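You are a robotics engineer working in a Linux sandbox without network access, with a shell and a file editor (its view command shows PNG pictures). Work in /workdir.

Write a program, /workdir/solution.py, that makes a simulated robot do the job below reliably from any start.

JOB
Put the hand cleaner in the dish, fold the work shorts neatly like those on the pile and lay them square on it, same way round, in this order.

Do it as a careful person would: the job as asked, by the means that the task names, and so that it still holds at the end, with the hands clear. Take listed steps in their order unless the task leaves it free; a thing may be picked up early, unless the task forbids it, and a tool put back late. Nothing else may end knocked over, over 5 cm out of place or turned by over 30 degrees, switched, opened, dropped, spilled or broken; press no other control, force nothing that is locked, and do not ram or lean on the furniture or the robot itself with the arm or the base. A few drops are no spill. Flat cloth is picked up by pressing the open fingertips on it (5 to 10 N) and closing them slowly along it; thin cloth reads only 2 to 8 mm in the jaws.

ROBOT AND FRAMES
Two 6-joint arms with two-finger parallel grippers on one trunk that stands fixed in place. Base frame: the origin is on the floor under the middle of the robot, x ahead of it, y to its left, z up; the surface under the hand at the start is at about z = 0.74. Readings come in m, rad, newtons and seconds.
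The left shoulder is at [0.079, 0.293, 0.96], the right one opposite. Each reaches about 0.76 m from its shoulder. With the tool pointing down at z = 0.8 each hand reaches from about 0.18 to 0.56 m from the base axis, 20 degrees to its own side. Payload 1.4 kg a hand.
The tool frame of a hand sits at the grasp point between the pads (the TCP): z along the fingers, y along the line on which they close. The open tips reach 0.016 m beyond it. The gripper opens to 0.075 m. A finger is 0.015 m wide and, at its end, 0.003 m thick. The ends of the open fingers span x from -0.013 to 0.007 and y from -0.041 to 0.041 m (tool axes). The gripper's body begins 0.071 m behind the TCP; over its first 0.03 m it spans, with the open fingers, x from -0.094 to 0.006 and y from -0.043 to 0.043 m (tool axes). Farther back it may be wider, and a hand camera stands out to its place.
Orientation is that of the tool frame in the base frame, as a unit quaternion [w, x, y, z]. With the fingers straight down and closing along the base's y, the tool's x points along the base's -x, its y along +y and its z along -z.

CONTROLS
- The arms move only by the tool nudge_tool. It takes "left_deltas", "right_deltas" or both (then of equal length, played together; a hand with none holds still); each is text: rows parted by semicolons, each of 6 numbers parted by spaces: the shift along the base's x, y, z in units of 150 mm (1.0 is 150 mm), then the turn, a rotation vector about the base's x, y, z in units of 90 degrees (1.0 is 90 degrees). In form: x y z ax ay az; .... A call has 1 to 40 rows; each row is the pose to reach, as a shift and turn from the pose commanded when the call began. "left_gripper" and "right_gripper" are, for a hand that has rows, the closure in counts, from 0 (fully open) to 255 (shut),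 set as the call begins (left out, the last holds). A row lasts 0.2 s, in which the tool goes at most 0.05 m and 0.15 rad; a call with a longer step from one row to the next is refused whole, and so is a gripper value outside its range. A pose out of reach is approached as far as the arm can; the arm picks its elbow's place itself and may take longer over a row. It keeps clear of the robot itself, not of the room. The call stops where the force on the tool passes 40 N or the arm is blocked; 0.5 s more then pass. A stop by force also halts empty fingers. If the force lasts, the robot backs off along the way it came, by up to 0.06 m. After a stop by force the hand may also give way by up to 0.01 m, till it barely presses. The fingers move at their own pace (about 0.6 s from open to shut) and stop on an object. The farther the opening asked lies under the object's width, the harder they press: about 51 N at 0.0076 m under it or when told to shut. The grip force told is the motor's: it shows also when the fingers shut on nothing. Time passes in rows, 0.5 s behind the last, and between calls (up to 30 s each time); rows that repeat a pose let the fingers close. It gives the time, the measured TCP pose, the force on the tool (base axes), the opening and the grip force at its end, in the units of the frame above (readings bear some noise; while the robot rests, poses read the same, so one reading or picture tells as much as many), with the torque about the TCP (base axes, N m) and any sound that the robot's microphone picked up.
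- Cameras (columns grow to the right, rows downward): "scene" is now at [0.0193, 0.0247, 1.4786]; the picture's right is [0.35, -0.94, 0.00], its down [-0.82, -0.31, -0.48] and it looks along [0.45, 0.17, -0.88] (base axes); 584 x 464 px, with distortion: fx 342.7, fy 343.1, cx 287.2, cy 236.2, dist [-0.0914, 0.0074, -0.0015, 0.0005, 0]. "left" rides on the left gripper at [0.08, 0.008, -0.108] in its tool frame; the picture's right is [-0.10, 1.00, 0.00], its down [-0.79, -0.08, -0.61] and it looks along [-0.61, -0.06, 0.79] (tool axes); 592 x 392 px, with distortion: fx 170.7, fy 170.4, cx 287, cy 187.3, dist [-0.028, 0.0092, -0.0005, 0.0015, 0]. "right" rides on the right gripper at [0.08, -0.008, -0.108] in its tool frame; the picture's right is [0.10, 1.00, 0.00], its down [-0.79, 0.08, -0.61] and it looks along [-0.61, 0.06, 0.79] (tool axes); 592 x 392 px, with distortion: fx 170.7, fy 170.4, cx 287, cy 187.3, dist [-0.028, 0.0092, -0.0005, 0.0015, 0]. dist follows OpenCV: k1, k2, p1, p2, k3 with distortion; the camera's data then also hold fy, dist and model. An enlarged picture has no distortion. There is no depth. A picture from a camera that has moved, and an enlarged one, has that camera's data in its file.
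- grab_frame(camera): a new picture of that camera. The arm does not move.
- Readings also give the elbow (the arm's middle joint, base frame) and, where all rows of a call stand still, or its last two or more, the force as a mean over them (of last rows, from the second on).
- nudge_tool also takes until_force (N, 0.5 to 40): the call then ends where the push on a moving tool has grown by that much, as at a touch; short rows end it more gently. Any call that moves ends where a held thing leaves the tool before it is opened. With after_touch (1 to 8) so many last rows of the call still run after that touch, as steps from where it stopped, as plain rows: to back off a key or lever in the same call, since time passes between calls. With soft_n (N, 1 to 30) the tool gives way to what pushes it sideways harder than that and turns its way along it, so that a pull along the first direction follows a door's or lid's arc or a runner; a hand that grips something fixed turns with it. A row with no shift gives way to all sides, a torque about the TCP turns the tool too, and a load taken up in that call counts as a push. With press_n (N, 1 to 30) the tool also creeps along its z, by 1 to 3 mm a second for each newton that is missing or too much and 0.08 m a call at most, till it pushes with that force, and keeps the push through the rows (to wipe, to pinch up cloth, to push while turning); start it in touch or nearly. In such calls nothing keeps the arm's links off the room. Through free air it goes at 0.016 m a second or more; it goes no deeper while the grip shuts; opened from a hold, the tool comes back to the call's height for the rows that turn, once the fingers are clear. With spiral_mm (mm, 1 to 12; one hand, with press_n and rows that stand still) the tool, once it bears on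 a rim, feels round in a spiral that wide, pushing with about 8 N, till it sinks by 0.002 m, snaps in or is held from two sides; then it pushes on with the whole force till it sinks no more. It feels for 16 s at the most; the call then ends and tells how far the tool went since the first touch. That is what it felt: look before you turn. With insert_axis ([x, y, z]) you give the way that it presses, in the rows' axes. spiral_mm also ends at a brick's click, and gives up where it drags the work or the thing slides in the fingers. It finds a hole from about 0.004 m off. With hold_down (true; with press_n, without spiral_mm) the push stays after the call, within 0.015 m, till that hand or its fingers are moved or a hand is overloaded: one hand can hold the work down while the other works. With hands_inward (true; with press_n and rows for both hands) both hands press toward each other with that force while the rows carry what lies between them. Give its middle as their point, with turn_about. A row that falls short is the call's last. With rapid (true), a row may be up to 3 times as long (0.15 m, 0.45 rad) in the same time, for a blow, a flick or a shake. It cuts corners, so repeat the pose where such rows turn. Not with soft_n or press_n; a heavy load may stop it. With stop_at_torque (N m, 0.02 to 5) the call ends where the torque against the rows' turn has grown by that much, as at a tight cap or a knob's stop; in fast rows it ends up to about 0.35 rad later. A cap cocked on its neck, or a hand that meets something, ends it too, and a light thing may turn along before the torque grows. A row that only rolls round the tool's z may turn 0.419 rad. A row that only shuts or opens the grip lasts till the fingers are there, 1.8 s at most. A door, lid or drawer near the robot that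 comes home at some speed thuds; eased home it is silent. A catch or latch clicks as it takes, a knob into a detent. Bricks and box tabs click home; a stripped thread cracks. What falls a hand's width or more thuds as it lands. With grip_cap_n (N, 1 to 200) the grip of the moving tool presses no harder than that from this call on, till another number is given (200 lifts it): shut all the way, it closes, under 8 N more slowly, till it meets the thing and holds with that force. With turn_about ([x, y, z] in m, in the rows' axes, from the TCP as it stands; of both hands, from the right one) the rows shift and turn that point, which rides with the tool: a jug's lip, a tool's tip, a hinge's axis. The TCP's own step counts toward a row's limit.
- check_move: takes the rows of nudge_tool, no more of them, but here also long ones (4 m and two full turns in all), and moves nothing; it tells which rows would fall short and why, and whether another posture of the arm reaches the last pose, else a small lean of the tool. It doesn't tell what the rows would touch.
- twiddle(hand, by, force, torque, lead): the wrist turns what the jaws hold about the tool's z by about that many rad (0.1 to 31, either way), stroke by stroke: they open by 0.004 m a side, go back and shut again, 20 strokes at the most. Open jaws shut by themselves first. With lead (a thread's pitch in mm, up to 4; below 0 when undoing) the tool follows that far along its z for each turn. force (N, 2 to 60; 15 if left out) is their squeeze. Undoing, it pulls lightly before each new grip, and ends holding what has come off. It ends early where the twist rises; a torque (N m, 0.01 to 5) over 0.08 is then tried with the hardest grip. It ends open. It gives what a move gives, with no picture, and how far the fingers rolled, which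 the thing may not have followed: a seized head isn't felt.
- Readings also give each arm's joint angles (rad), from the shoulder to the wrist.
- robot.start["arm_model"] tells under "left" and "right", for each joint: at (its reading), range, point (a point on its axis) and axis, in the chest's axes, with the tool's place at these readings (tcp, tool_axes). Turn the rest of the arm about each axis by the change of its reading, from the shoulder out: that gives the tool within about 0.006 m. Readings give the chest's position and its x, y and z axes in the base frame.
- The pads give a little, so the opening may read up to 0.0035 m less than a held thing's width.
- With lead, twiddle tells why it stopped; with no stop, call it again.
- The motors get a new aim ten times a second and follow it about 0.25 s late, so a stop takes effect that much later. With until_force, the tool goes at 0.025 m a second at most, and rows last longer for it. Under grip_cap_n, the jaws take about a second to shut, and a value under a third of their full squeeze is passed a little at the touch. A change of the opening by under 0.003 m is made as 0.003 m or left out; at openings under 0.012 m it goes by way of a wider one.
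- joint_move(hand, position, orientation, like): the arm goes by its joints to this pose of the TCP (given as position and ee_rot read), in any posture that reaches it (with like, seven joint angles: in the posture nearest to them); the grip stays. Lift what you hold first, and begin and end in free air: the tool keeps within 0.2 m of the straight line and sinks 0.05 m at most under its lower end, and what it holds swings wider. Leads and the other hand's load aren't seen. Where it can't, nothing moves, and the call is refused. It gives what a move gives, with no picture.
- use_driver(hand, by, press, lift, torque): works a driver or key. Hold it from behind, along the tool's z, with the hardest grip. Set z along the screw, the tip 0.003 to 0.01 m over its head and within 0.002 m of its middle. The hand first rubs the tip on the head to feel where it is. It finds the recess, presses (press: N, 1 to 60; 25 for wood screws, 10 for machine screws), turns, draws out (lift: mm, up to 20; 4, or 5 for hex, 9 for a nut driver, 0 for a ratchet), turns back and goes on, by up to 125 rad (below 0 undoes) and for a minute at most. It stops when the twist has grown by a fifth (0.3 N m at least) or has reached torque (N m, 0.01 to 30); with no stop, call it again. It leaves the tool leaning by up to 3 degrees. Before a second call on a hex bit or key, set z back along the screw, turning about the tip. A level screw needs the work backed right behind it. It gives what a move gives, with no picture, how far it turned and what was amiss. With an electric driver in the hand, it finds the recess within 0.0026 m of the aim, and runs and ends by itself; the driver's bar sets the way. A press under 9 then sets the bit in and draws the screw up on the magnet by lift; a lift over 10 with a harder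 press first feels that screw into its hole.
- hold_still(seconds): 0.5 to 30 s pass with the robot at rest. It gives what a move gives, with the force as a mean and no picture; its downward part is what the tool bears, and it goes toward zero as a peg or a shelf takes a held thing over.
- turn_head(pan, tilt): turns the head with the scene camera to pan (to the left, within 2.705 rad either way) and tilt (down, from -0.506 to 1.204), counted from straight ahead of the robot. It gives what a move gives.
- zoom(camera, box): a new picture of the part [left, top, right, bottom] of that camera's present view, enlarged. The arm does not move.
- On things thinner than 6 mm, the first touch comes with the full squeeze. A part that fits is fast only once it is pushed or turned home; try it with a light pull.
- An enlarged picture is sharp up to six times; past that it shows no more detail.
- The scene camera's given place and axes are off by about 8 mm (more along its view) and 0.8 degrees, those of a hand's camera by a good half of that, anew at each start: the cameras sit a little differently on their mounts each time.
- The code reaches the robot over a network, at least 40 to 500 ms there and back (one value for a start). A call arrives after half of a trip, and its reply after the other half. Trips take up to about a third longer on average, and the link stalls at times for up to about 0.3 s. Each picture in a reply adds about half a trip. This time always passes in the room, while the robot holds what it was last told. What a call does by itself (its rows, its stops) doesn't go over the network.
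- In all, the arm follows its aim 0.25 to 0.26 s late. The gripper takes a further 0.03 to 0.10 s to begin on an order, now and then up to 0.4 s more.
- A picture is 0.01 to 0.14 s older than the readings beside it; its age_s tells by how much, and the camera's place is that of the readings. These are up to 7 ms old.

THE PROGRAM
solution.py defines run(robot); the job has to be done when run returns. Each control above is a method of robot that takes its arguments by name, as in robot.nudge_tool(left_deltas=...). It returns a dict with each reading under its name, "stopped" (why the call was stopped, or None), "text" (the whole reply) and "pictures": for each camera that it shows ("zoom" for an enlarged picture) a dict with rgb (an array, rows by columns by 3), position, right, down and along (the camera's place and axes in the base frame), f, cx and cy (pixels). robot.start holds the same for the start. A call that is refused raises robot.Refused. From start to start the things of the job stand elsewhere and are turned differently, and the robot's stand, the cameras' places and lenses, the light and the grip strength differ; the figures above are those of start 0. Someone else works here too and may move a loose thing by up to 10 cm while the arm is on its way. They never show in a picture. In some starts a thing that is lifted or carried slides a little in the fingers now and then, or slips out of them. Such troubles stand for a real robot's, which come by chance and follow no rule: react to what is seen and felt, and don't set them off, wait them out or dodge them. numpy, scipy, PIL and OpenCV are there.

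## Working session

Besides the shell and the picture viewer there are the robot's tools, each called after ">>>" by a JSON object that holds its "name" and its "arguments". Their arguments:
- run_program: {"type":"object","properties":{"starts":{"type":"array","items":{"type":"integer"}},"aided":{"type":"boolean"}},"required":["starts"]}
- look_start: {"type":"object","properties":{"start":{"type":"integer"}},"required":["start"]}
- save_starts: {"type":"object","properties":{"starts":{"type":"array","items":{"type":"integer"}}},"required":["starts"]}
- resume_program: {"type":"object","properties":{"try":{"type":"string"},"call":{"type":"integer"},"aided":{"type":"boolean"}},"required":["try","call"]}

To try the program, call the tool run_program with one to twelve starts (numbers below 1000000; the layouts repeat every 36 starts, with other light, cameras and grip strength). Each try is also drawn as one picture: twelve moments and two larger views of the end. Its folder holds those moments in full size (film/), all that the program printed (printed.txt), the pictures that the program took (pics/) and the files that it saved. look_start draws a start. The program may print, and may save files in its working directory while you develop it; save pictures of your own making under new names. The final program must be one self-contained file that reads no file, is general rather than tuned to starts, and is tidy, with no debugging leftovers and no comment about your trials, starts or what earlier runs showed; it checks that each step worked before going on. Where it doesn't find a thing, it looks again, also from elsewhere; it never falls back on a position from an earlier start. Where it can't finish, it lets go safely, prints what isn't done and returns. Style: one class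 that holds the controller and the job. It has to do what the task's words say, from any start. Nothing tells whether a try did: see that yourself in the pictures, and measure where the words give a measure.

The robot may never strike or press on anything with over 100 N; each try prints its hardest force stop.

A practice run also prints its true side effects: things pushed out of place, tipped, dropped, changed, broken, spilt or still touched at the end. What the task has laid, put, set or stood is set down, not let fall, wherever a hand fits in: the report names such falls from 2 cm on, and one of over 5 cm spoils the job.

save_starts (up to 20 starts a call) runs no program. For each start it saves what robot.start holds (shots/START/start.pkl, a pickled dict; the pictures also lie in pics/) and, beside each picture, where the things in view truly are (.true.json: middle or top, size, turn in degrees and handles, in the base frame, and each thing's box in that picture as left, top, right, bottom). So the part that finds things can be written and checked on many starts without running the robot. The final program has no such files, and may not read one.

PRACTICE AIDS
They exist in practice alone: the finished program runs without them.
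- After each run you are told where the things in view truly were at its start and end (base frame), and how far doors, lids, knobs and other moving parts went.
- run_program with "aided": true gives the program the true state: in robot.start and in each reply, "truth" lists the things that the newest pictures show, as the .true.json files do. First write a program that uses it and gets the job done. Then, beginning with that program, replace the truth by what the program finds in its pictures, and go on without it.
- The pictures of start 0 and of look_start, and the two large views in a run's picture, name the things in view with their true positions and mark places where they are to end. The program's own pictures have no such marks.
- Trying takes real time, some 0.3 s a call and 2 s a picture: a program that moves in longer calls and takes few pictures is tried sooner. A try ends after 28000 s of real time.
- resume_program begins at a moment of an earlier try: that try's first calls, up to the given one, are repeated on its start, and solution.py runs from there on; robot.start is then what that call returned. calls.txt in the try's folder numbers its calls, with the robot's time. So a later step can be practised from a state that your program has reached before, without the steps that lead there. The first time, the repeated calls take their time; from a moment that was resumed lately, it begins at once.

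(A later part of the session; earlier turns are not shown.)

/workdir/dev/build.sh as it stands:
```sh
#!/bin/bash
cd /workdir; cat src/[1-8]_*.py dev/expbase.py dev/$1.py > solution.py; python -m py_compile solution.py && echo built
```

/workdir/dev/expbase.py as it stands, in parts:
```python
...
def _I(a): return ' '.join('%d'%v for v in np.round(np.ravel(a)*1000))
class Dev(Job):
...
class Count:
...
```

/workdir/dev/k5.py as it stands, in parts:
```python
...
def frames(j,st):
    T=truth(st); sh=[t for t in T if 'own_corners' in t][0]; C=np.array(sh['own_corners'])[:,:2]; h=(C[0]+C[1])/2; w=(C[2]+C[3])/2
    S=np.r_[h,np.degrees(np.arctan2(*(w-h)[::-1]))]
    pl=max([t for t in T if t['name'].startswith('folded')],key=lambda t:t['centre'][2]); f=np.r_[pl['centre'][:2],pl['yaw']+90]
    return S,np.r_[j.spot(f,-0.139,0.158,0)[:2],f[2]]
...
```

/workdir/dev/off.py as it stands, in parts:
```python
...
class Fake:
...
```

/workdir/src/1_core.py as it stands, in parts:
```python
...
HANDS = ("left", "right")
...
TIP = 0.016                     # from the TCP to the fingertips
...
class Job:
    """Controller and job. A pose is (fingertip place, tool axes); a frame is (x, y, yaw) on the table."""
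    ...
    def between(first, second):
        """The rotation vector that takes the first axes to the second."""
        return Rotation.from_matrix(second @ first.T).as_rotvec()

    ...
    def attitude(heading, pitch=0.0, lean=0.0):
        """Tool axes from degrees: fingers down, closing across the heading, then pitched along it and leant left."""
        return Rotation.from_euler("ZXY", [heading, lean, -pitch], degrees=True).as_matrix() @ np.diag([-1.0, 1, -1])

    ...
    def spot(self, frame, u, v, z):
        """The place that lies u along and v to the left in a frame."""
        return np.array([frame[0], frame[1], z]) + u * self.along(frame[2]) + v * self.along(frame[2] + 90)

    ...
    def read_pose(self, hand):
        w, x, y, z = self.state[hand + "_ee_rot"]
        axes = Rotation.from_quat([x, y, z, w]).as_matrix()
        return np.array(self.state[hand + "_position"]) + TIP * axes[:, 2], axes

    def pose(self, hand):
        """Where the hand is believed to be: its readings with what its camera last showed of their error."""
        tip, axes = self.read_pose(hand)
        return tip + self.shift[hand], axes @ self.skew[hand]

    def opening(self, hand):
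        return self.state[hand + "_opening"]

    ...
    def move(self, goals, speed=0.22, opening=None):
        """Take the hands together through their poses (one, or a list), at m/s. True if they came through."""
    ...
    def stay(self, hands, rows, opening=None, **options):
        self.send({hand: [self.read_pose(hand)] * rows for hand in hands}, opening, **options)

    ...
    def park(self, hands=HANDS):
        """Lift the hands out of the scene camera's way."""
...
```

```bash
cd /workdir/dev; cat off.py k5.py | head -60; cat > t12.py <<'E'
from off import *
from k5 import frames
rows=[]
for st in range(36):
    j=Job(Fake(st)); S,P=frames(j,st)
    l=j.spot(P,0.022,-0.045,0); r=j.spot(P,0.022,-0.265,0)
    rows.append((min(l[0],r[0]),st,P[2],l[:2],r[:2],S))
for r in sorted(rows,key=lambda r:r[0]): print(r[1],'yaw %.1f'%r[2],np.round(r[3],3),np.round(r[4],3),np.round(r[5],3))
E
python t12.py
```

```text
import sys,glob,json,pickle,time; sys.path.insert(0,'/workdir/dev')
from viz import load,sheet,Image
exec(''.join(open(p).read() for p in sorted(glob.glob('/workdir/src/[1-9]_*.py'))))
class Fake:
    def __init__(s,st): s.start=pickle.load(open('/workdir/shots/%d/start.pkl'%(st%36),'rb')); s.pic=None
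    def grab_frame(s,camera): return {'pictures':{camera:s.pic}}
def truth(st): return json.load(open('/workdir/shots/%d/pics/000_scene.true.json'%(st%36)))['things']
def setpose(j,hand,pic,opening):
    st=j.robot.start; c0=st['pictures'][hand]; s=j.state; j.state=st; t0,a0=j.read_pose(hand)
    M=lambda c:np.array([c['right'],c['down'],c['along']]).T
    ax=M(pic)@np.linalg.inv(M(c0))@a0; ax=Rotation.from_matrix(ax).as_matrix()
    tip=np.array(pic['position'])-ax@a0.T@(np.array(c0['position'])-t0)
    x,y,z,w=Rotation.from_matrix(ax).as_quat()
    j.state=dict(s,**{hand+'_position':tip-TIP*ax[:,2],hand+'_ee_rot':[w,x,y,z],hand+'_opening':opening}); j.robot.pic=pic
from off import *
def frames(j,st):
    T=truth(st); sh=[t for t in T if 'own_corners' in t][0]; C=np.array(sh['own_corners'])[:,:2]; h=(C[0]+C[1])/2; w=(C[2]+C[3])/2
    S=np.r_[h,np.degrees(np.arctan2(*(w-h)[::-1]))]
    pl=max([t for t in T if t['name'].startswith('folded')],key=lambda t:t['centre'][2]); f=np.r_[pl['centre'][:2],pl['yaw']+90]
    return S,np.r_[j.spot(f,-0.139,0.158,0)[:2],f[2]]
def dev(j,hand,place,axes):
    (t,a),q=j.nearest(hand,(place,axes),np.array([0,0.5,1.4,1.0,1.57,0]))
    return np.degrees(np.linalg.norm(j.between(axes,a)))
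if __name__=='__main__':
  for st in range(36):
    j=Job(Fake(st))
    try: S,P=frames(j,st)
    except Exception as e: print(st,'no truth'); continue
    o='%2d S%s P%s '%(st,S.round(2),P.round(2))
    for h in (-90,90):
        g=j.spot(S,0.2,-0.265,0.745); e=j.spot(P,0.055,-0.255,0.785); f=j.spot(P,0.27,-0.255,1.03)
        o+='| %d: pick %2.0f end %2.0f %2.0f far %2.0f '%(h,dev(j,'right',g,j.attitude(S[2]+h)),dev(j,'right',e,j.attitude(P[2]+h)),dev(j,'right',e,j.attitude(P[2]+h,-15*np.sign(h))),dev(j,'right',f,j.attitude(P[2]+h,0,-60*np.sign(h))))
    e=j.spot(P,0.055,-0.035,0.785); o+='| left d %.2f end %2.0f'%(j.bearing('left',e)[1],dev(j,'left',e,j.attitude(P[2]-90)))
    print(o)
20 yaw 2.0 [ 0.19  -0.219] [ 0.198 -0.439] [0.18  0.228 2.749]
5 yaw 1.0 [ 0.191 -0.203] [ 0.195 -0.423] [0.224 0.22  7.555]
29 yaw 6.0 [ 0.193 -0.248] [ 0.216 -0.467] [0.18  0.178 2.749]
32 yaw 1.0 [ 0.193 -0.164] [ 0.197 -0.384] [0.18  0.277 2.749]
21 yaw 3.0 [ 0.195 -0.219] [ 0.207 -0.439] [0.18  0.178 2.749]
7 yaw -3.0 [ 0.211 -0.222] [ 0.2   -0.442] [0.18  0.178 2.749]
31 yaw -4.0 [ 0.217 -0.157] [ 0.202 -0.377] [0.184 0.322 5.146]
22 yaw -2.0 [ 0.211 -0.193] [ 0.203 -0.413] [0.194 0.275 4.49 ]
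15 yaw -1.0 [ 0.208 -0.268] [ 0.204 -0.488] [0.18  0.178 2.749]
13 yaw -1.0 [ 0.21  -0.167] [ 0.206 -0.387] [0.19  0.322 5.032]
34 yaw 0.0 [ 0.207 -0.178] [ 0.207 -0.398] [0.209 0.272 8.705]
30 yaw 3.0 [ 0.21  -0.168] [ 0.222 -0.388] [0.18  0.228 2.749]
14 yaw 4.0 [ 0.243 -0.17 ] [ 0.259 -0.39 ] [0.23  0.228 2.749]
6 yaw 0.0 [ 0.244 -0.206] [ 0.244 -0.426] [0.23  0.228 2.749]
1 yaw 0.0 [ 0.245 -0.174] [ 0.245 -0.394] [0.23  0.277 2.749]
3 yaw 4.0 [ 0.248 -0.167] [ 0.264 -0.387] [0.23  0.228 2.749]
28 yaw 1.0 [ 0.25  -0.283] [ 0.254 -0.503] [0.23  0.128 2.749]
33 yaw 1.0 [ 0.251 -0.189] [ 0.255 -0.409] [0.221 0.276 4.49 ]
23 yaw 2.0 [ 0.251 -0.252] [ 0.259 -0.472] [0.23  0.178 2.749]
2 yaw 2.0 [ 0.255 -0.235] [ 0.263 -0.455] [0.23  0.228 2.749]
26 yaw -1.0 [ 0.259 -0.21 ] [ 0.255 -0.43 ] [0.23  0.178 2.749]
9 yaw -3.0 [ 0.267 -0.157] [ 0.256 -0.377] [0.23  0.277 2.749]
8 yaw 1.0 [ 0.256 -0.172] [ 0.26  -0.392] [0.23  0.228 2.749]
19 yaw 3.0 [ 0.258 -0.166] [ 0.27  -0.386] [0.23  0.228 2.749]
18 yaw -1.0 [ 0.263 -0.165] [ 0.259 -0.385] [0.23  0.228 2.749]
12 yaw 3.0 [ 0.259 -0.15 ] [ 0.271 -0.37 ] [0.257 0.326 3.05 ]
27 yaw 1.0 [ 0.26 -0.18] [ 0.264 -0.4  ] [0.23  0.228 2.749]
17 yaw 0.0 [ 0.261 -0.285] [ 0.261 -0.505] [0.23  0.128 2.749]
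16 yaw 3.0 [ 0.291 -0.17 ] [ 0.303 -0.39 ] [0.28  0.277 2.749]
0 yaw 4.0 [ 0.291 -0.188] [ 0.307 -0.408] [0.263 0.323 4.252]
25 yaw 4.0 [ 0.291 -0.221] [ 0.307 -0.441] [0.28  0.178 2.689]
10 yaw 1.0 [ 0.304 -0.152] [ 0.308 -0.372] [0.277 0.323 4.133]
24 yaw 3.0 [ 0.307 -0.18 ] [ 0.319 -0.4  ] [0.28  0.228 2.689]
4 yaw 1.0 [ 0.309 -0.141] [ 0.313 -0.361] [0.278 0.34  3.173]
11 yaw 2.0 [ 0.309 -0.162] [ 0.317 -0.382] [0.28  0.228 2.689]
35 yaw -2.0 [ 0.318 -0.192] [ 0.31  -0.412] [0.28  0.228 2.689]
```

```bash
cd /workdir; cat > dev/e9.py <<'E'
class D(Dev):
    def rows(s,hand,poses):
        tip,ax=s.read_pose(hand)
        return '; '.join(' '.join('%.5f'%v for v in np.r_[(t-tip-TIP*(a-ax)[:,2])/0.15,s.between(ax,a)/(np.pi/2)]) for t,a in poses)
    def limit(s,hand,y,pitch,lean,other,z=0.788,heading=-90):
        X=np.arange(0.24,0.165,-0.004)
        rows=[(np.array([x,y,z]),s.attitude(heading,pitch,lean)) for x in X]
        kw={hand+'_deltas':s.rows(hand,rows)}
        r=s.robot.check_move(**kw)['text']; m=re.search(r'\(row (\d+): ([^;]*);',r)
        if not m: return ' - '
        k=int(m.group(1)); return '%d%s'%(244-4*(k-1),{'t':'b'}.get(m.group(2)[0],m.group(2)[0]) if 'body' in m.group(2) else 'r')
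def run(robot):
    s=D(Count(robot)); s.park()
    s.move({'left':[(np.array([0.38,0.3,1.0]),s.attitude(0,25)),(np.array([0.33,-0.1,0.9]),s.attitude(-90,20)),(np.array([0.25,-0.2,0.84]),s.attitude(-90,20))]},opening=0.0)
    for y in (-0.165,-0.205,-0.245):
        for pitch in (15,22,30,40):
            print('left alone',y,pitch,' '.join(s.limit('left',y,pitch,lean,None) for lean in (0,-10,-17,-25,-33)))
    s.move({'right':[(np.array([0.38,-0.35,1.0]),s.attitude(0,25)),(np.array([0.33,-0.42,0.9]),s.attitude(-90,10)),(np.array([0.215,-0.425,0.84]),s.attitude(-90,10,-20))]},opening=0.0)
    print(s.read_pose('right')[0])
    for pitch in (15,22,30,40):
        print('left with right',-0.205,pitch,' '.join(s.limit('left',-0.205,pitch,lean,None) for lean in (0,-10,-17,-25,-33)))
    s.move({'left':(np.array([0.33,-0.05,0.9]),s.attitude(-90,20))})
    for y in (-0.375,-0.40,-0.425,-0.445):
        for pitch in (0,12):
            print('right',y,pitch,' '.join(s.limit('right',y,pitch,lean,None) for lean in (0,-10,-17,-25,-33)))
E
dev/build.sh e9
```

```text
built
```

>>> {"name": "run_program", "arguments": {"starts": [5], "aided": true}}

```text
start 5: the program ran to its end; ended at 23 s after 124 calls; force stops 0; side effects: none; picture: runs/033_start5/film.png
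truly, at the start (base frame, m): hand cleaner middle [0.306, -0.27, 0.798], turned -90.0 degrees; dish top [0.568, -0.177, 0.744], turned -89.0 degrees; blue work shorts middle [0.46, 0.252, 0.743], its own corners (two of the hem, then the upper outer ends) [[0.182, 0.534, 0.747], [0.267, -0.095, 0.746], [0.726, 0.088, 0.747], [0.673, 0.477, 0.751]], the middle of its top edge [0.7, 0.284, 0.742], 100% lying open; folded blue shorts middle [0.31, -0.314, 0.764], turned -89.0 degrees; folded blue shorts middle [0.29, -0.317, 0.748], turned -92.0 degrees; dish middle [0.568, -0.177, 0.75], turned -89.0 degrees
truly, at the end (base frame, m): hand cleaner middle [0.306, -0.27, 0.798], turned -90.0 degrees; dish top [0.568, -0.177, 0.744], turned -89.0 degrees; blue work shorts middle [0.46, 0.252, 0.743], its own corners (two of the hem, then the upper outer ends) [[0.182, 0.534, 0.747], [0.267, -0.095, 0.746], [0.726, 0.088, 0.747], [0.673, 0.477, 0.751]], the middle of its top edge [0.7, 0.284, 0.742], 100% lying open; folded blue shorts middle [0.31, -0.314, 0.764], turned -89.0 degrees; folded blue shorts middle [0.29, -0.317, 0.748], turned -92.0 degrees; dish middle [0.568, -0.177, 0.75], turned -89.0 degrees
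left alone -0.165 15 188b 176b  -   -  244r
left alone -0.165 22 200b 176b  -   -   - 
left alone -0.165 30 200b 188b 176b  -   - 
left alone -0.165 40 200b 188b 180b 172b  - 
left alone -0.205 15 188b 244r 244r 244r 244r
left alone -0.205 22 200b 176b  -   -  244r
left alone -0.205 30 200b 188b 176b  -   - 
left alone -0.205 40 200b 188b 180b 172b  - 
left alone -0.245 15 244r 244r 244r 244r 244r
left alone -0.245 22 200b 244r 244r 244r 244r
left alone -0.245 30 200b 188b 176b  -  244r
left alone -0.245 40 200b 188b 180b 172b  - 
[ 0.219 -0.423  0.85 ]
left with right -0.205 15 188b 244r 244r 244r 244r
left with right -0.205 22 200b 176b  -   -  244r
left with right -0.205 30 200b 188b 176b  -   - 
left with right -0.205 40 200b 188b 180b 172b  - 
right -0.375 0 192b 176b  -   -   - 
right -0.375 12 192b 180b  -   -   - 
right -0.4 0 192b 176b  -   -   - 
right -0.4 12 192b 180b  -   -   - 
right -0.425 0 192b 176b  -   -   - 
right -0.425 12 192b 180b  -   -   - 
right -0.445 0  -   -   -   -   - 
right -0.445 12 192b 180b  -   -   -
```

```bash
cd /workdir; cut -c1-260 runs/030_start5/printed.txt | tail -40; tail -5 runs/032_start5/calls.txt | cut -c1-200; grep -n "" runs/030_start5/calls.txt | sed -n '88,125p' | cut -c1-150
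```

```text
 ! 100 left hand out of reach, approached as far as the arm can: row 1 (row 1: the arm would meet the robot's body; short by 0.
 ! 101 left hand out of reach, approached as far as the arm can: row 1 (row 1: the arm would meet the robot's body; short by 0.
 ! 102 left hand out of reach, approached as far as the arm can: row 1 (row 1: the arm would meet the robot's body; short by 0.
 ! 103 left hand out of reach, approached as far as the arm can: row 1 (row 1: the arm would meet the robot's body; short by 0.
 ! 104 left hand out of reach, approached as far as the arm can: row 1 (row 1: the arm would meet the robot's body; short by 0.
 ! 105 left hand out of reach, approached as far as the arm can: row 1 (row 1: the arm would meet the robot's body; short by 0.
 ! 106 left hand out of reach, approached as far as the arm can: row 1 (row 1: the arm would meet the robot's body; short by 0.
 ! 107 left hand out of reach, approached as far as the arm can: row 1 (row 1: the arm would meet the robot's body; short by 0.
   waistband [ 0.282 -0.044] near [0.005 0.013] [ 0.045 -0.049  0.009 -0.248]
 ! 109 left hand out of reach, approached as far as the arm can: row 1 (row 1: the arm would meet the robot's body; short by 0.
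 ! 110 left hand out of reach, approached as far as the arm can: row 1 (row 1: the arm would meet the robot's body; short by 0.
 ! 110 right hand out of reach, approached as far as the arm can: row 1 (row 1: the arm would meet the robot's body; short by 0
 ! 111 left hand out of reach, approached as far as the arm can: row 1 (row 1: the arm would meet the robot's body; short by 0.
 ! 111 right hand out of reach, approached as far as the arm can: row 1 (row 1: the arm would meet the robot's body; short by 0
 ! 112 left hand out of reach, approached as far as the arm can: row 1 (row 1: the arm would meet the robot's body; short by 0.
 ! 112 right hand out of reach, approached as far as the arm can: row 1 (row 1: the arm would meet the robot's body; short by 0
 ! 113 left hand out of reach, approached as far as the arm can: row 1 (row 1: the arm would meet the robot's body; short by 0.
 ! 113 right hand out of reach, approached as far as the arm can: row 1 (row 1: the arm would meet the robot's body; short by 0
 ! 114 left hand out of reach, approached as far as the arm can: row 1 (row 1: the arm would meet the robot's body; short by 0.
 ! 114 right hand out of reach, approached as far as the arm can: row 1 (row 1: the arm would meet the robot's body; short by 0
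 ! 115 left hand out of reach, approached as far as the arm can: row 1 (row 1: the arm would meet the robot's body; short by 0.
 ! 115 right hand out of reach, approached as far as the arm can: row 1 (row 1: the arm would meet the robot's body; short by 0
 ! 116 left hand out of reach, approached as far as the arm can: row 1 (row 1: the arm would meet the robot's body; short by 0.
 ! 116 right hand out of reach, approached as far as the arm can: row 1 (row 1: the arm would meet the robot's body; short by 0
 ! 117 left hand out of reach, approached as far as the arm can: row 1 (row 1: the arm would meet the robot's body; short by 0.
 ! 117 right hand out of reach, approached as far as the arm can: row 1 (row 1: the arm would meet the robot's body; short by 0
 ! 118 left hand out of reach, approached as far as the arm can: row 1 (row 1: the arm would meet the robot's body; short by 0.
 ! 118 right hand out of reach, approached as far as the arm can: row 1 (row 1: the arm would meet the robot's body; short by 0
 ! 119 left hand out of reach, approached as far as the arm can: row 1 (row 1: the arm would meet the robot's body; short by 0.
 ! 119 right hand out of reach, approached as far as the arm can: row 1 (row 1: the arm would meet the robot's body; short by 0
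 ! 120 left hand out of reach, approached as far as the arm can: row 1 (row 1: the arm would meet the robot's body; short by 0.
 ! 120 right hand out of reach, approached as far as the arm can: row 1 (row 1: the arm would meet the robot's body; short by 0
   waistband [ 0.279 -0.046] near [-0.006  0.022] [ 0.044 -0.048  0.007 -0.246]
 ! 123 left hand out of reach, approached as far as the arm can: row 1 (row 1: the arm would meet the robot's body; short by 0.
 ! 124 left hand out of reach, approached as far as the arm can: row 1 (row 1: the arm would meet the robot's body; short by 0.
 ! 125 left hand out of reach, approached as far as the arm can: row 1 (row 1: the arm would meet the robot's body; short by 0.
 ! 126 left hand out of reach, approached as far as the arm can: row 1 (row 1: the arm would meet the robot's body; short by 0.
 ! 127 left hand out of reach, approached as far as the arm can: row 1 (row 1: the arm would meet the robot's body; short by 0.
 ! 128 left hand out of reach, approached as far as the arm can: row 1 (row 1: the arm would meet the robot's body; short by 0.
 RESULT hems 142 -310 / 150 -340 waists 247 -210 / 258 -243 neck 283 -47 top 0.818
131 148.5 s check_move
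132 148.6 s check_move
133 148.6 s check_move
134 148.7 s check_move
135 148.8 s check_move
88:88 118.2 s nudge_tool
89:89 119.0 s nudge_tool
90:90 119.8 s nudge_tool
91:91 120.5 s nudge_tool
92:92 121.3 s nudge_tool
93:93 122.1 s nudge_tool
94:94 122.9 s nudge_tool
95:95 123.0 s grab_frame
96:96 123.8 s nudge_tool
97:97 124.6 s nudge_tool
98:98 125.4 s nudge_tool
99:99 126.2 s nudge_tool
100:100 126.9 s nudge_tool
101:101 127.7 s nudge_tool
102:102 128.5 s nudge_tool
103:103 129.3 s nudge_tool
104:104 130.0 s nudge_tool
105:105 130.8 s nudge_tool
106:106 131.6 s nudge_tool
107:107 132.4 s nudge_tool
108:108 132.4 s grab_frame
109:109 133.3 s nudge_tool
110:110 134.1 s nudge_tool
111:111 134.9 s nudge_tool
112:112 135.6 s nudge_tool
113:113 136.4 s nudge_tool
114:114 137.2 s nudge_tool
115:115 138.0 s nudge_tool
116:116 138.8 s nudge_tool
117:117 139.5 s nudge_tool
118:118 140.3 s nudge_tool
119:119 141.1 s nudge_tool
120:120 141.9 s nudge_tool
121:121 141.9 s grab_frame
122:122 147.8 s nudge_tool
123:123 148.6 s nudge_tool
124:124 149.3 s nudge_tool
125:125 150.1 s nudge_tool
```

```bash
cd /workdir; cat > dev/e8.py <<'E'
def run(robot):
    s=Dev(Count(robot),load='/workdir/runs/030_start5/held.pkl')
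    s.state=robot.hold_still(seconds=0.5)
    def chk(tag):
        print(tag,s.read_pose('left')[0],s.read_pose('right')[0],s.opening('left'),s.state['right_elbow'])
        for l,r in (('-0.05 0 0 0 0 0',None),('-0.15 0 0 0 0 0',None),('0 0 0.3 0 0 0',None),('-0.05 0 0 0 0 0','0 -0.2 0 0 0 0'),('-0.05 0 0 0 0 0','0.2 0 0 0 0 0'),('0 0 0.3 0 0 0','0 0 0.3 0 0 0'),('-0.15 0.1 0 0 0 0',None),('-0.15 0 0 -0.1 0 0',None)):
            kw={'left_deltas':l}
            if r: kw['right_deltas']=r
            print('  ',l,'|',r,robot.check_move(**kw)['text'][:130].replace('\n',' '))
    chk('held')
    s.stay(['left'],2,0.03); chk('open left')
    s.stay(['right'],2,0.03)
    t,a=s.pose('right'); s.move({'right':(t+[0.06,-0.03,0.04],a)},0.1); chk('right away')
E
dev/build.sh e8
```

```text
built
```

>>> {"name": "resume_program", "arguments": {"try": "030_start5", "call": 121}}

```text
start 5: the program ran to its end; ended at 150 s after 28 calls; force stops 0; side effects: work shorts is still touched; picture: runs/034_start5/film.png
truly, at the start (base frame, m): hand cleaner middle [0.306, -0.27, 0.798], turned -90.0 degrees; dish top [0.568, -0.177, 0.744], turned -89.0 degrees; blue work shorts middle [0.46, 0.252, 0.743], its own corners (two of the hem, then the upper outer ends) [[0.182, 0.534, 0.747], [0.267, -0.095, 0.746], [0.726, 0.088, 0.747], [0.673, 0.477, 0.751]], the middle of its top edge [0.7, 0.284, 0.742], 100% lying open; folded blue shorts middle [0.31, -0.314, 0.764], turned -89.0 degrees; folded blue shorts middle [0.29, -0.317, 0.748], turned -92.0 degrees; dish middle [0.568, -0.177, 0.75], turned -89.0 degrees
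truly, at the end (base frame, m): hand cleaner middle [0.567, -0.18, 0.77], turned -30.0 degrees; dish top [0.568, -0.177, 0.744], turned -89.0 degrees; blue work shorts middle [0.284, -0.312, 0.782], its own corners (two of the hem, then the upper outer ends) [[0.316, -0.467, 0.771], [0.322, -0.5, 0.771], [0.435, -0.402, 0.775], [0.424, -0.376, 0.79]], the middle of its top edge [0.453, -0.204, 0.778], 30% lying open; folded blue shorts middle [0.29, -0.317, 0.748], turned -92.0 degrees; folded blue shorts middle [0.308, -0.314, 0.764], turned -89.0 degrees; dish middle [0.568, -0.177, 0.75], turned -89.0 degrees
 -0.15 0 0 0 0 0 | None left hand would fall short: row 1 (row 1: the arm would meet the robot's body; short by 0.023 m and 0.0 rad; no clear posture reac
   0 0 0.3 0 0 0 | None left hand would fall short: row 1 (row 1: the arm would meet the robot's body; short by 0.027 m and 0.0 rad; no clear posture reac
   -0.05 0 0 0 0 0 | 0 -0.2 0 0 0 0 left hand would fall short: row 1 (row 1: the arm would meet the robot's body; short by 0.008 m and 0.0 rad; no clear posture reac
   -0.05 0 0 0 0 0 | 0.2 0 0 0 0 0 left hand would fall short: row 1 (row 1: the arm would meet the other arm; short by 0.008 m and 0.0 rad; no clear posture reaches
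   0 0 0.3 0 0 0 | 0 0 0.3 0 0 0 left hand would fall short: row 1 (row 1: the arm would meet the robot's body; short by 0.027 m and 0.0 rad; no clear posture reac
   -0.15 0.1 0 0 0 0 | None left hand would fall short: row 1 (row 1: the arm would meet the robot's body; short by 0.027 m and 0.0 rad; no clear posture reac
   -0.15 0 0 -0.1 0 0 | None left hand would fall short: row 1 (row 1: the arm would meet the robot's body; short by 0.023 m and 0.14 rad; no clear posture rea
right away [ 0.206 -0.205  0.787] [ 0.228 -0.425  0.835] 0.0303 [0.146, -0.3482, 1.2122]
   -0.05 0 0 0 0 0 | None left hand would fall short: row 1 (row 1: the arm would meet the robot's body; short by 0.008 m and 0.0 rad; no clear posture reac
   -0.15 0 0 0 0 0 | None left hand would fall short: row 1 (row 1: the arm would meet the robot's body; short by 0.023 m and 0.0 rad; no clear posture reac
   0 0 0.3 0 0 0 | None left hand would fall short: row 1 (row 1: the arm would meet the robot's body; short by 0.027 m and 0.0 rad; no clear posture reac
   -0.05 0 0 0 0 0 | 0 -0.2 0 0 0 0 left hand would fall short: row 1 (row 1: the arm would meet the robot's body; short by 0.008 m and 0.0 rad; no clear posture reac
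   -0.05 0 0 0 0 0 | 0.2 0 0 0 0 0 left hand would fall short: row 1 (row 1: the arm would meet the robot's body; short by 0.008 m and 0.0 rad; no clear posture reac
   0 0 0.3 0 0 0 | 0 0 0.3 0 0 0 left hand would fall short: row 1 (row 1: the arm would meet the robot's body; short by 0.027 m and 0.0 rad; no clear posture reac
   -0.15 0.1 0 0 0 0 | None left hand would fall short: row 1 (row 1: the arm would meet the robot's body; short by 0.027 m and 0.0 rad; no clear posture reac
   -0.15 0 0 -0.1 0 0 | None left hand would fall short: row 1 (row 1: the arm would meet the robot's body; short by 0.023 m and 0.14 rad; no clear posture rea
```

```bash
cd /workdir; cat > dev/e8.py <<'E'
def run(robot):
    s=Dev(Count(robot),load='/workdir/runs/030_start5/held.pkl')
    s.state=robot.hold_still(seconds=0.5)
    def show(tag):
        t,a=s.read_pose('left'); e=Rotation.from_matrix(a@np.diag([-1.,1,-1])).as_euler('ZXY',degrees=True)
        print(tag,_I(t),'head %.0f lean %.0f pitch %.0f'%(e[0],e[1],-e[2]),s.state['left_ft_force'],s.state['left_joint angles'],s.state['left_elbow'],(re.findall('out of reach.{0,120}',s.state['text']) or [''])[0])
    show('stuck'); print(s.shift['left'],Rotation.from_matrix(s.skew['left']).as_rotvec()*57.3)
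    s.stay(HANDS,2,0.03)
    t,a=s.pose('right'); s.move({'right':(t+[0.08,-0.03,0.06],a)},0.1); show('open')
    for k in range(4):
        s.state=robot.nudge_tool(left_deltas='0.0667 0 0 0 0 0'); show('+10')
    s.state=robot.nudge_tool(left_deltas='0 0 0.15 0 0 0',left_gripper=255); show('up')
    s.shift['left']=np.zeros(3); s.skew['left']=np.eye(3)
    for x in (0.24,0.22,0.21,0.20,0.19,0.18):
        g={'left':(np.array([x,-0.205,0.80]),s.attitude(-90,28,-17))}; s.move(g,0.06); show('go %d'%(x*1000))
E
dev/build.sh e8
```

```text
built
```

>>> {"name": "resume_program", "arguments": {"try": "030_start5", "call": 121}}

```text
start 5: the program ran to its end; ended at 158 s after 14 calls; force stops 0; side effects: work shorts is still touched; picture: runs/035_start5/film.png
truly, at the start (base frame, m): hand cleaner middle [0.306, -0.27, 0.798], turned -90.0 degrees; dish top [0.568, -0.177, 0.744], turned -89.0 degrees; blue work shorts middle [0.46, 0.252, 0.743], its own corners (two of the hem, then the upper outer ends) [[0.182, 0.534, 0.747], [0.267, -0.095, 0.746], [0.726, 0.088, 0.747], [0.673, 0.477, 0.751]], the middle of its top edge [0.7, 0.284, 0.742], 100% lying open; folded blue shorts middle [0.31, -0.314, 0.764], turned -89.0 degrees; folded blue shorts middle [0.29, -0.317, 0.748], turned -92.0 degrees; dish middle [0.568, -0.177, 0.75], turned -89.0 degrees
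truly, at the end (base frame, m): hand cleaner middle [0.567, -0.18, 0.77], turned -30.0 degrees; dish top [0.568, -0.177, 0.744], turned -89.0 degrees; blue work shorts middle [0.268, -0.305, 0.785], its own corners (two of the hem, then the upper outer ends) [[0.314, -0.464, 0.772], [0.327, -0.49, 0.781], [0.429, -0.376, 0.778], [0.414, -0.349, 0.791]], the middle of its top edge [0.416, -0.178, 0.778], 29% lying open; folded blue shorts middle [0.29, -0.317, 0.748], turned -92.0 degrees; folded blue shorts middle [0.308, -0.314, 0.764], turned -89.0 degrees; dish middle [0.568, -0.177, 0.75], turned -89.0 degrees
stuck 217 -206 785 head -96 lean -13 pitch 21 [4.3, 3.4, 11.2] [1.176, 1.129, 0.0, 0.82, 0.955, 1.206, -0.41] [0.1589, 0.0611, 1.073] 
[0.006 0.008 0.007] [-3.652 -1.766 -4.434]
open 206 -205 787 head -97 lean -15 pitch 22 [2.8, 0.6, 10.9] [1.183, 1.127, 0.0, 0.824, 0.97, 1.166, -0.408] [0.158, 0.061, 1.073] 
+10 207 -205 787 head -97 lean -16 pitch 21 [-1.3, 5.5, 11.2] [1.182, 1.15, 0.0, 0.78, 1.005, 1.162, -0.415] [0.1589, 0.0589, 1.0681] 
+10 208 -206 788 head -97 lean -17 pitch 21 [-1.1, 4.1, 10.5] [1.171, 1.185, 0.0, 0.712, 1.054, 1.136, -0.426] [0.1628, 0.056, 1.059] 
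+10 211 -205 787 head -97 lean -19 pitch 21 [-3.7, 6.4, 10.5] [1.161, 1.223, 0.0, 0.641, 1.107, 1.115, -0.44] [0.1671, 0.054, 1.05] 
+10 212 -205 788 head -97 lean -20 pitch 21 [-0.9, -0.2, 9.1] [1.152, 1.292, 0.0, 0.51, 1.192, 1.096, -0.449] [0.1709, 0.0499, 1.0331] 
up 217 -198 787 head -97 lean -20 pitch 19 [5.0, -8.9, 4.2] [1.143, 1.3, 0.0, 0.49, 1.225, 1.107, -0.457] [0.1739, 0.0501, 1.0311] 
go 240 227 -206 796 head -92 lean -20 pitch 28 [-2.1, -2.2, 2.5] [1.11, 1.038, 0.0, 0.998, 0.792, 1.066, -0.333] [0.1698, 0.0781, 1.0943] 
go 220 225 -191 788 head -87 lean -18 pitch 25 [4.0, -10.2, 1.8] [1.115, 0.979, 0.0, 1.133, 0.723, 1.127, -0.272] [0.1653, 0.085, 1.107] 
go 210 218 -193 789 head -88 lean -16 pitch 25 [2.1, -1.9, -0.3] [1.143, 0.948, 0.0, 1.175, 0.691, 1.169, -0.269] [0.157, 0.0871, 1.1139] 
go 200 205 -199 795 head -89 lean -16 pitch 26 [2.6, -4.1, -2.1] [1.169, 0.929, 0.0, 1.196, 0.665, 1.168, -0.246] [0.15, 0.0871, 1.1181] 
go 190 189 -203 797 head -90 lean -17 pitch 27 [3.3, -0.5, -1.2] [1.194, 0.902, 0.0, 1.246, 0.616, 1.154, -0.218] [0.1439, 0.0891, 1.124] 
 ! 8 left hand out of reach, approached as far as the arm can: row 1 (row 1: the arm would meet the robot's body; short by 0.
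go 180 185 -205 800 head -90 lean -17 pitch 28 [7.0, -9.8, -1.1] [1.201, 0.892, 0.0, 1.255, 0.606, 1.152, -0.213] [0.1411, 0.0901, 1.126] out of reach, approached as far as the arm can: row 1 (row 1: the arm would meet the robot's body; short by 0.003 m and 0.0 rad)
```

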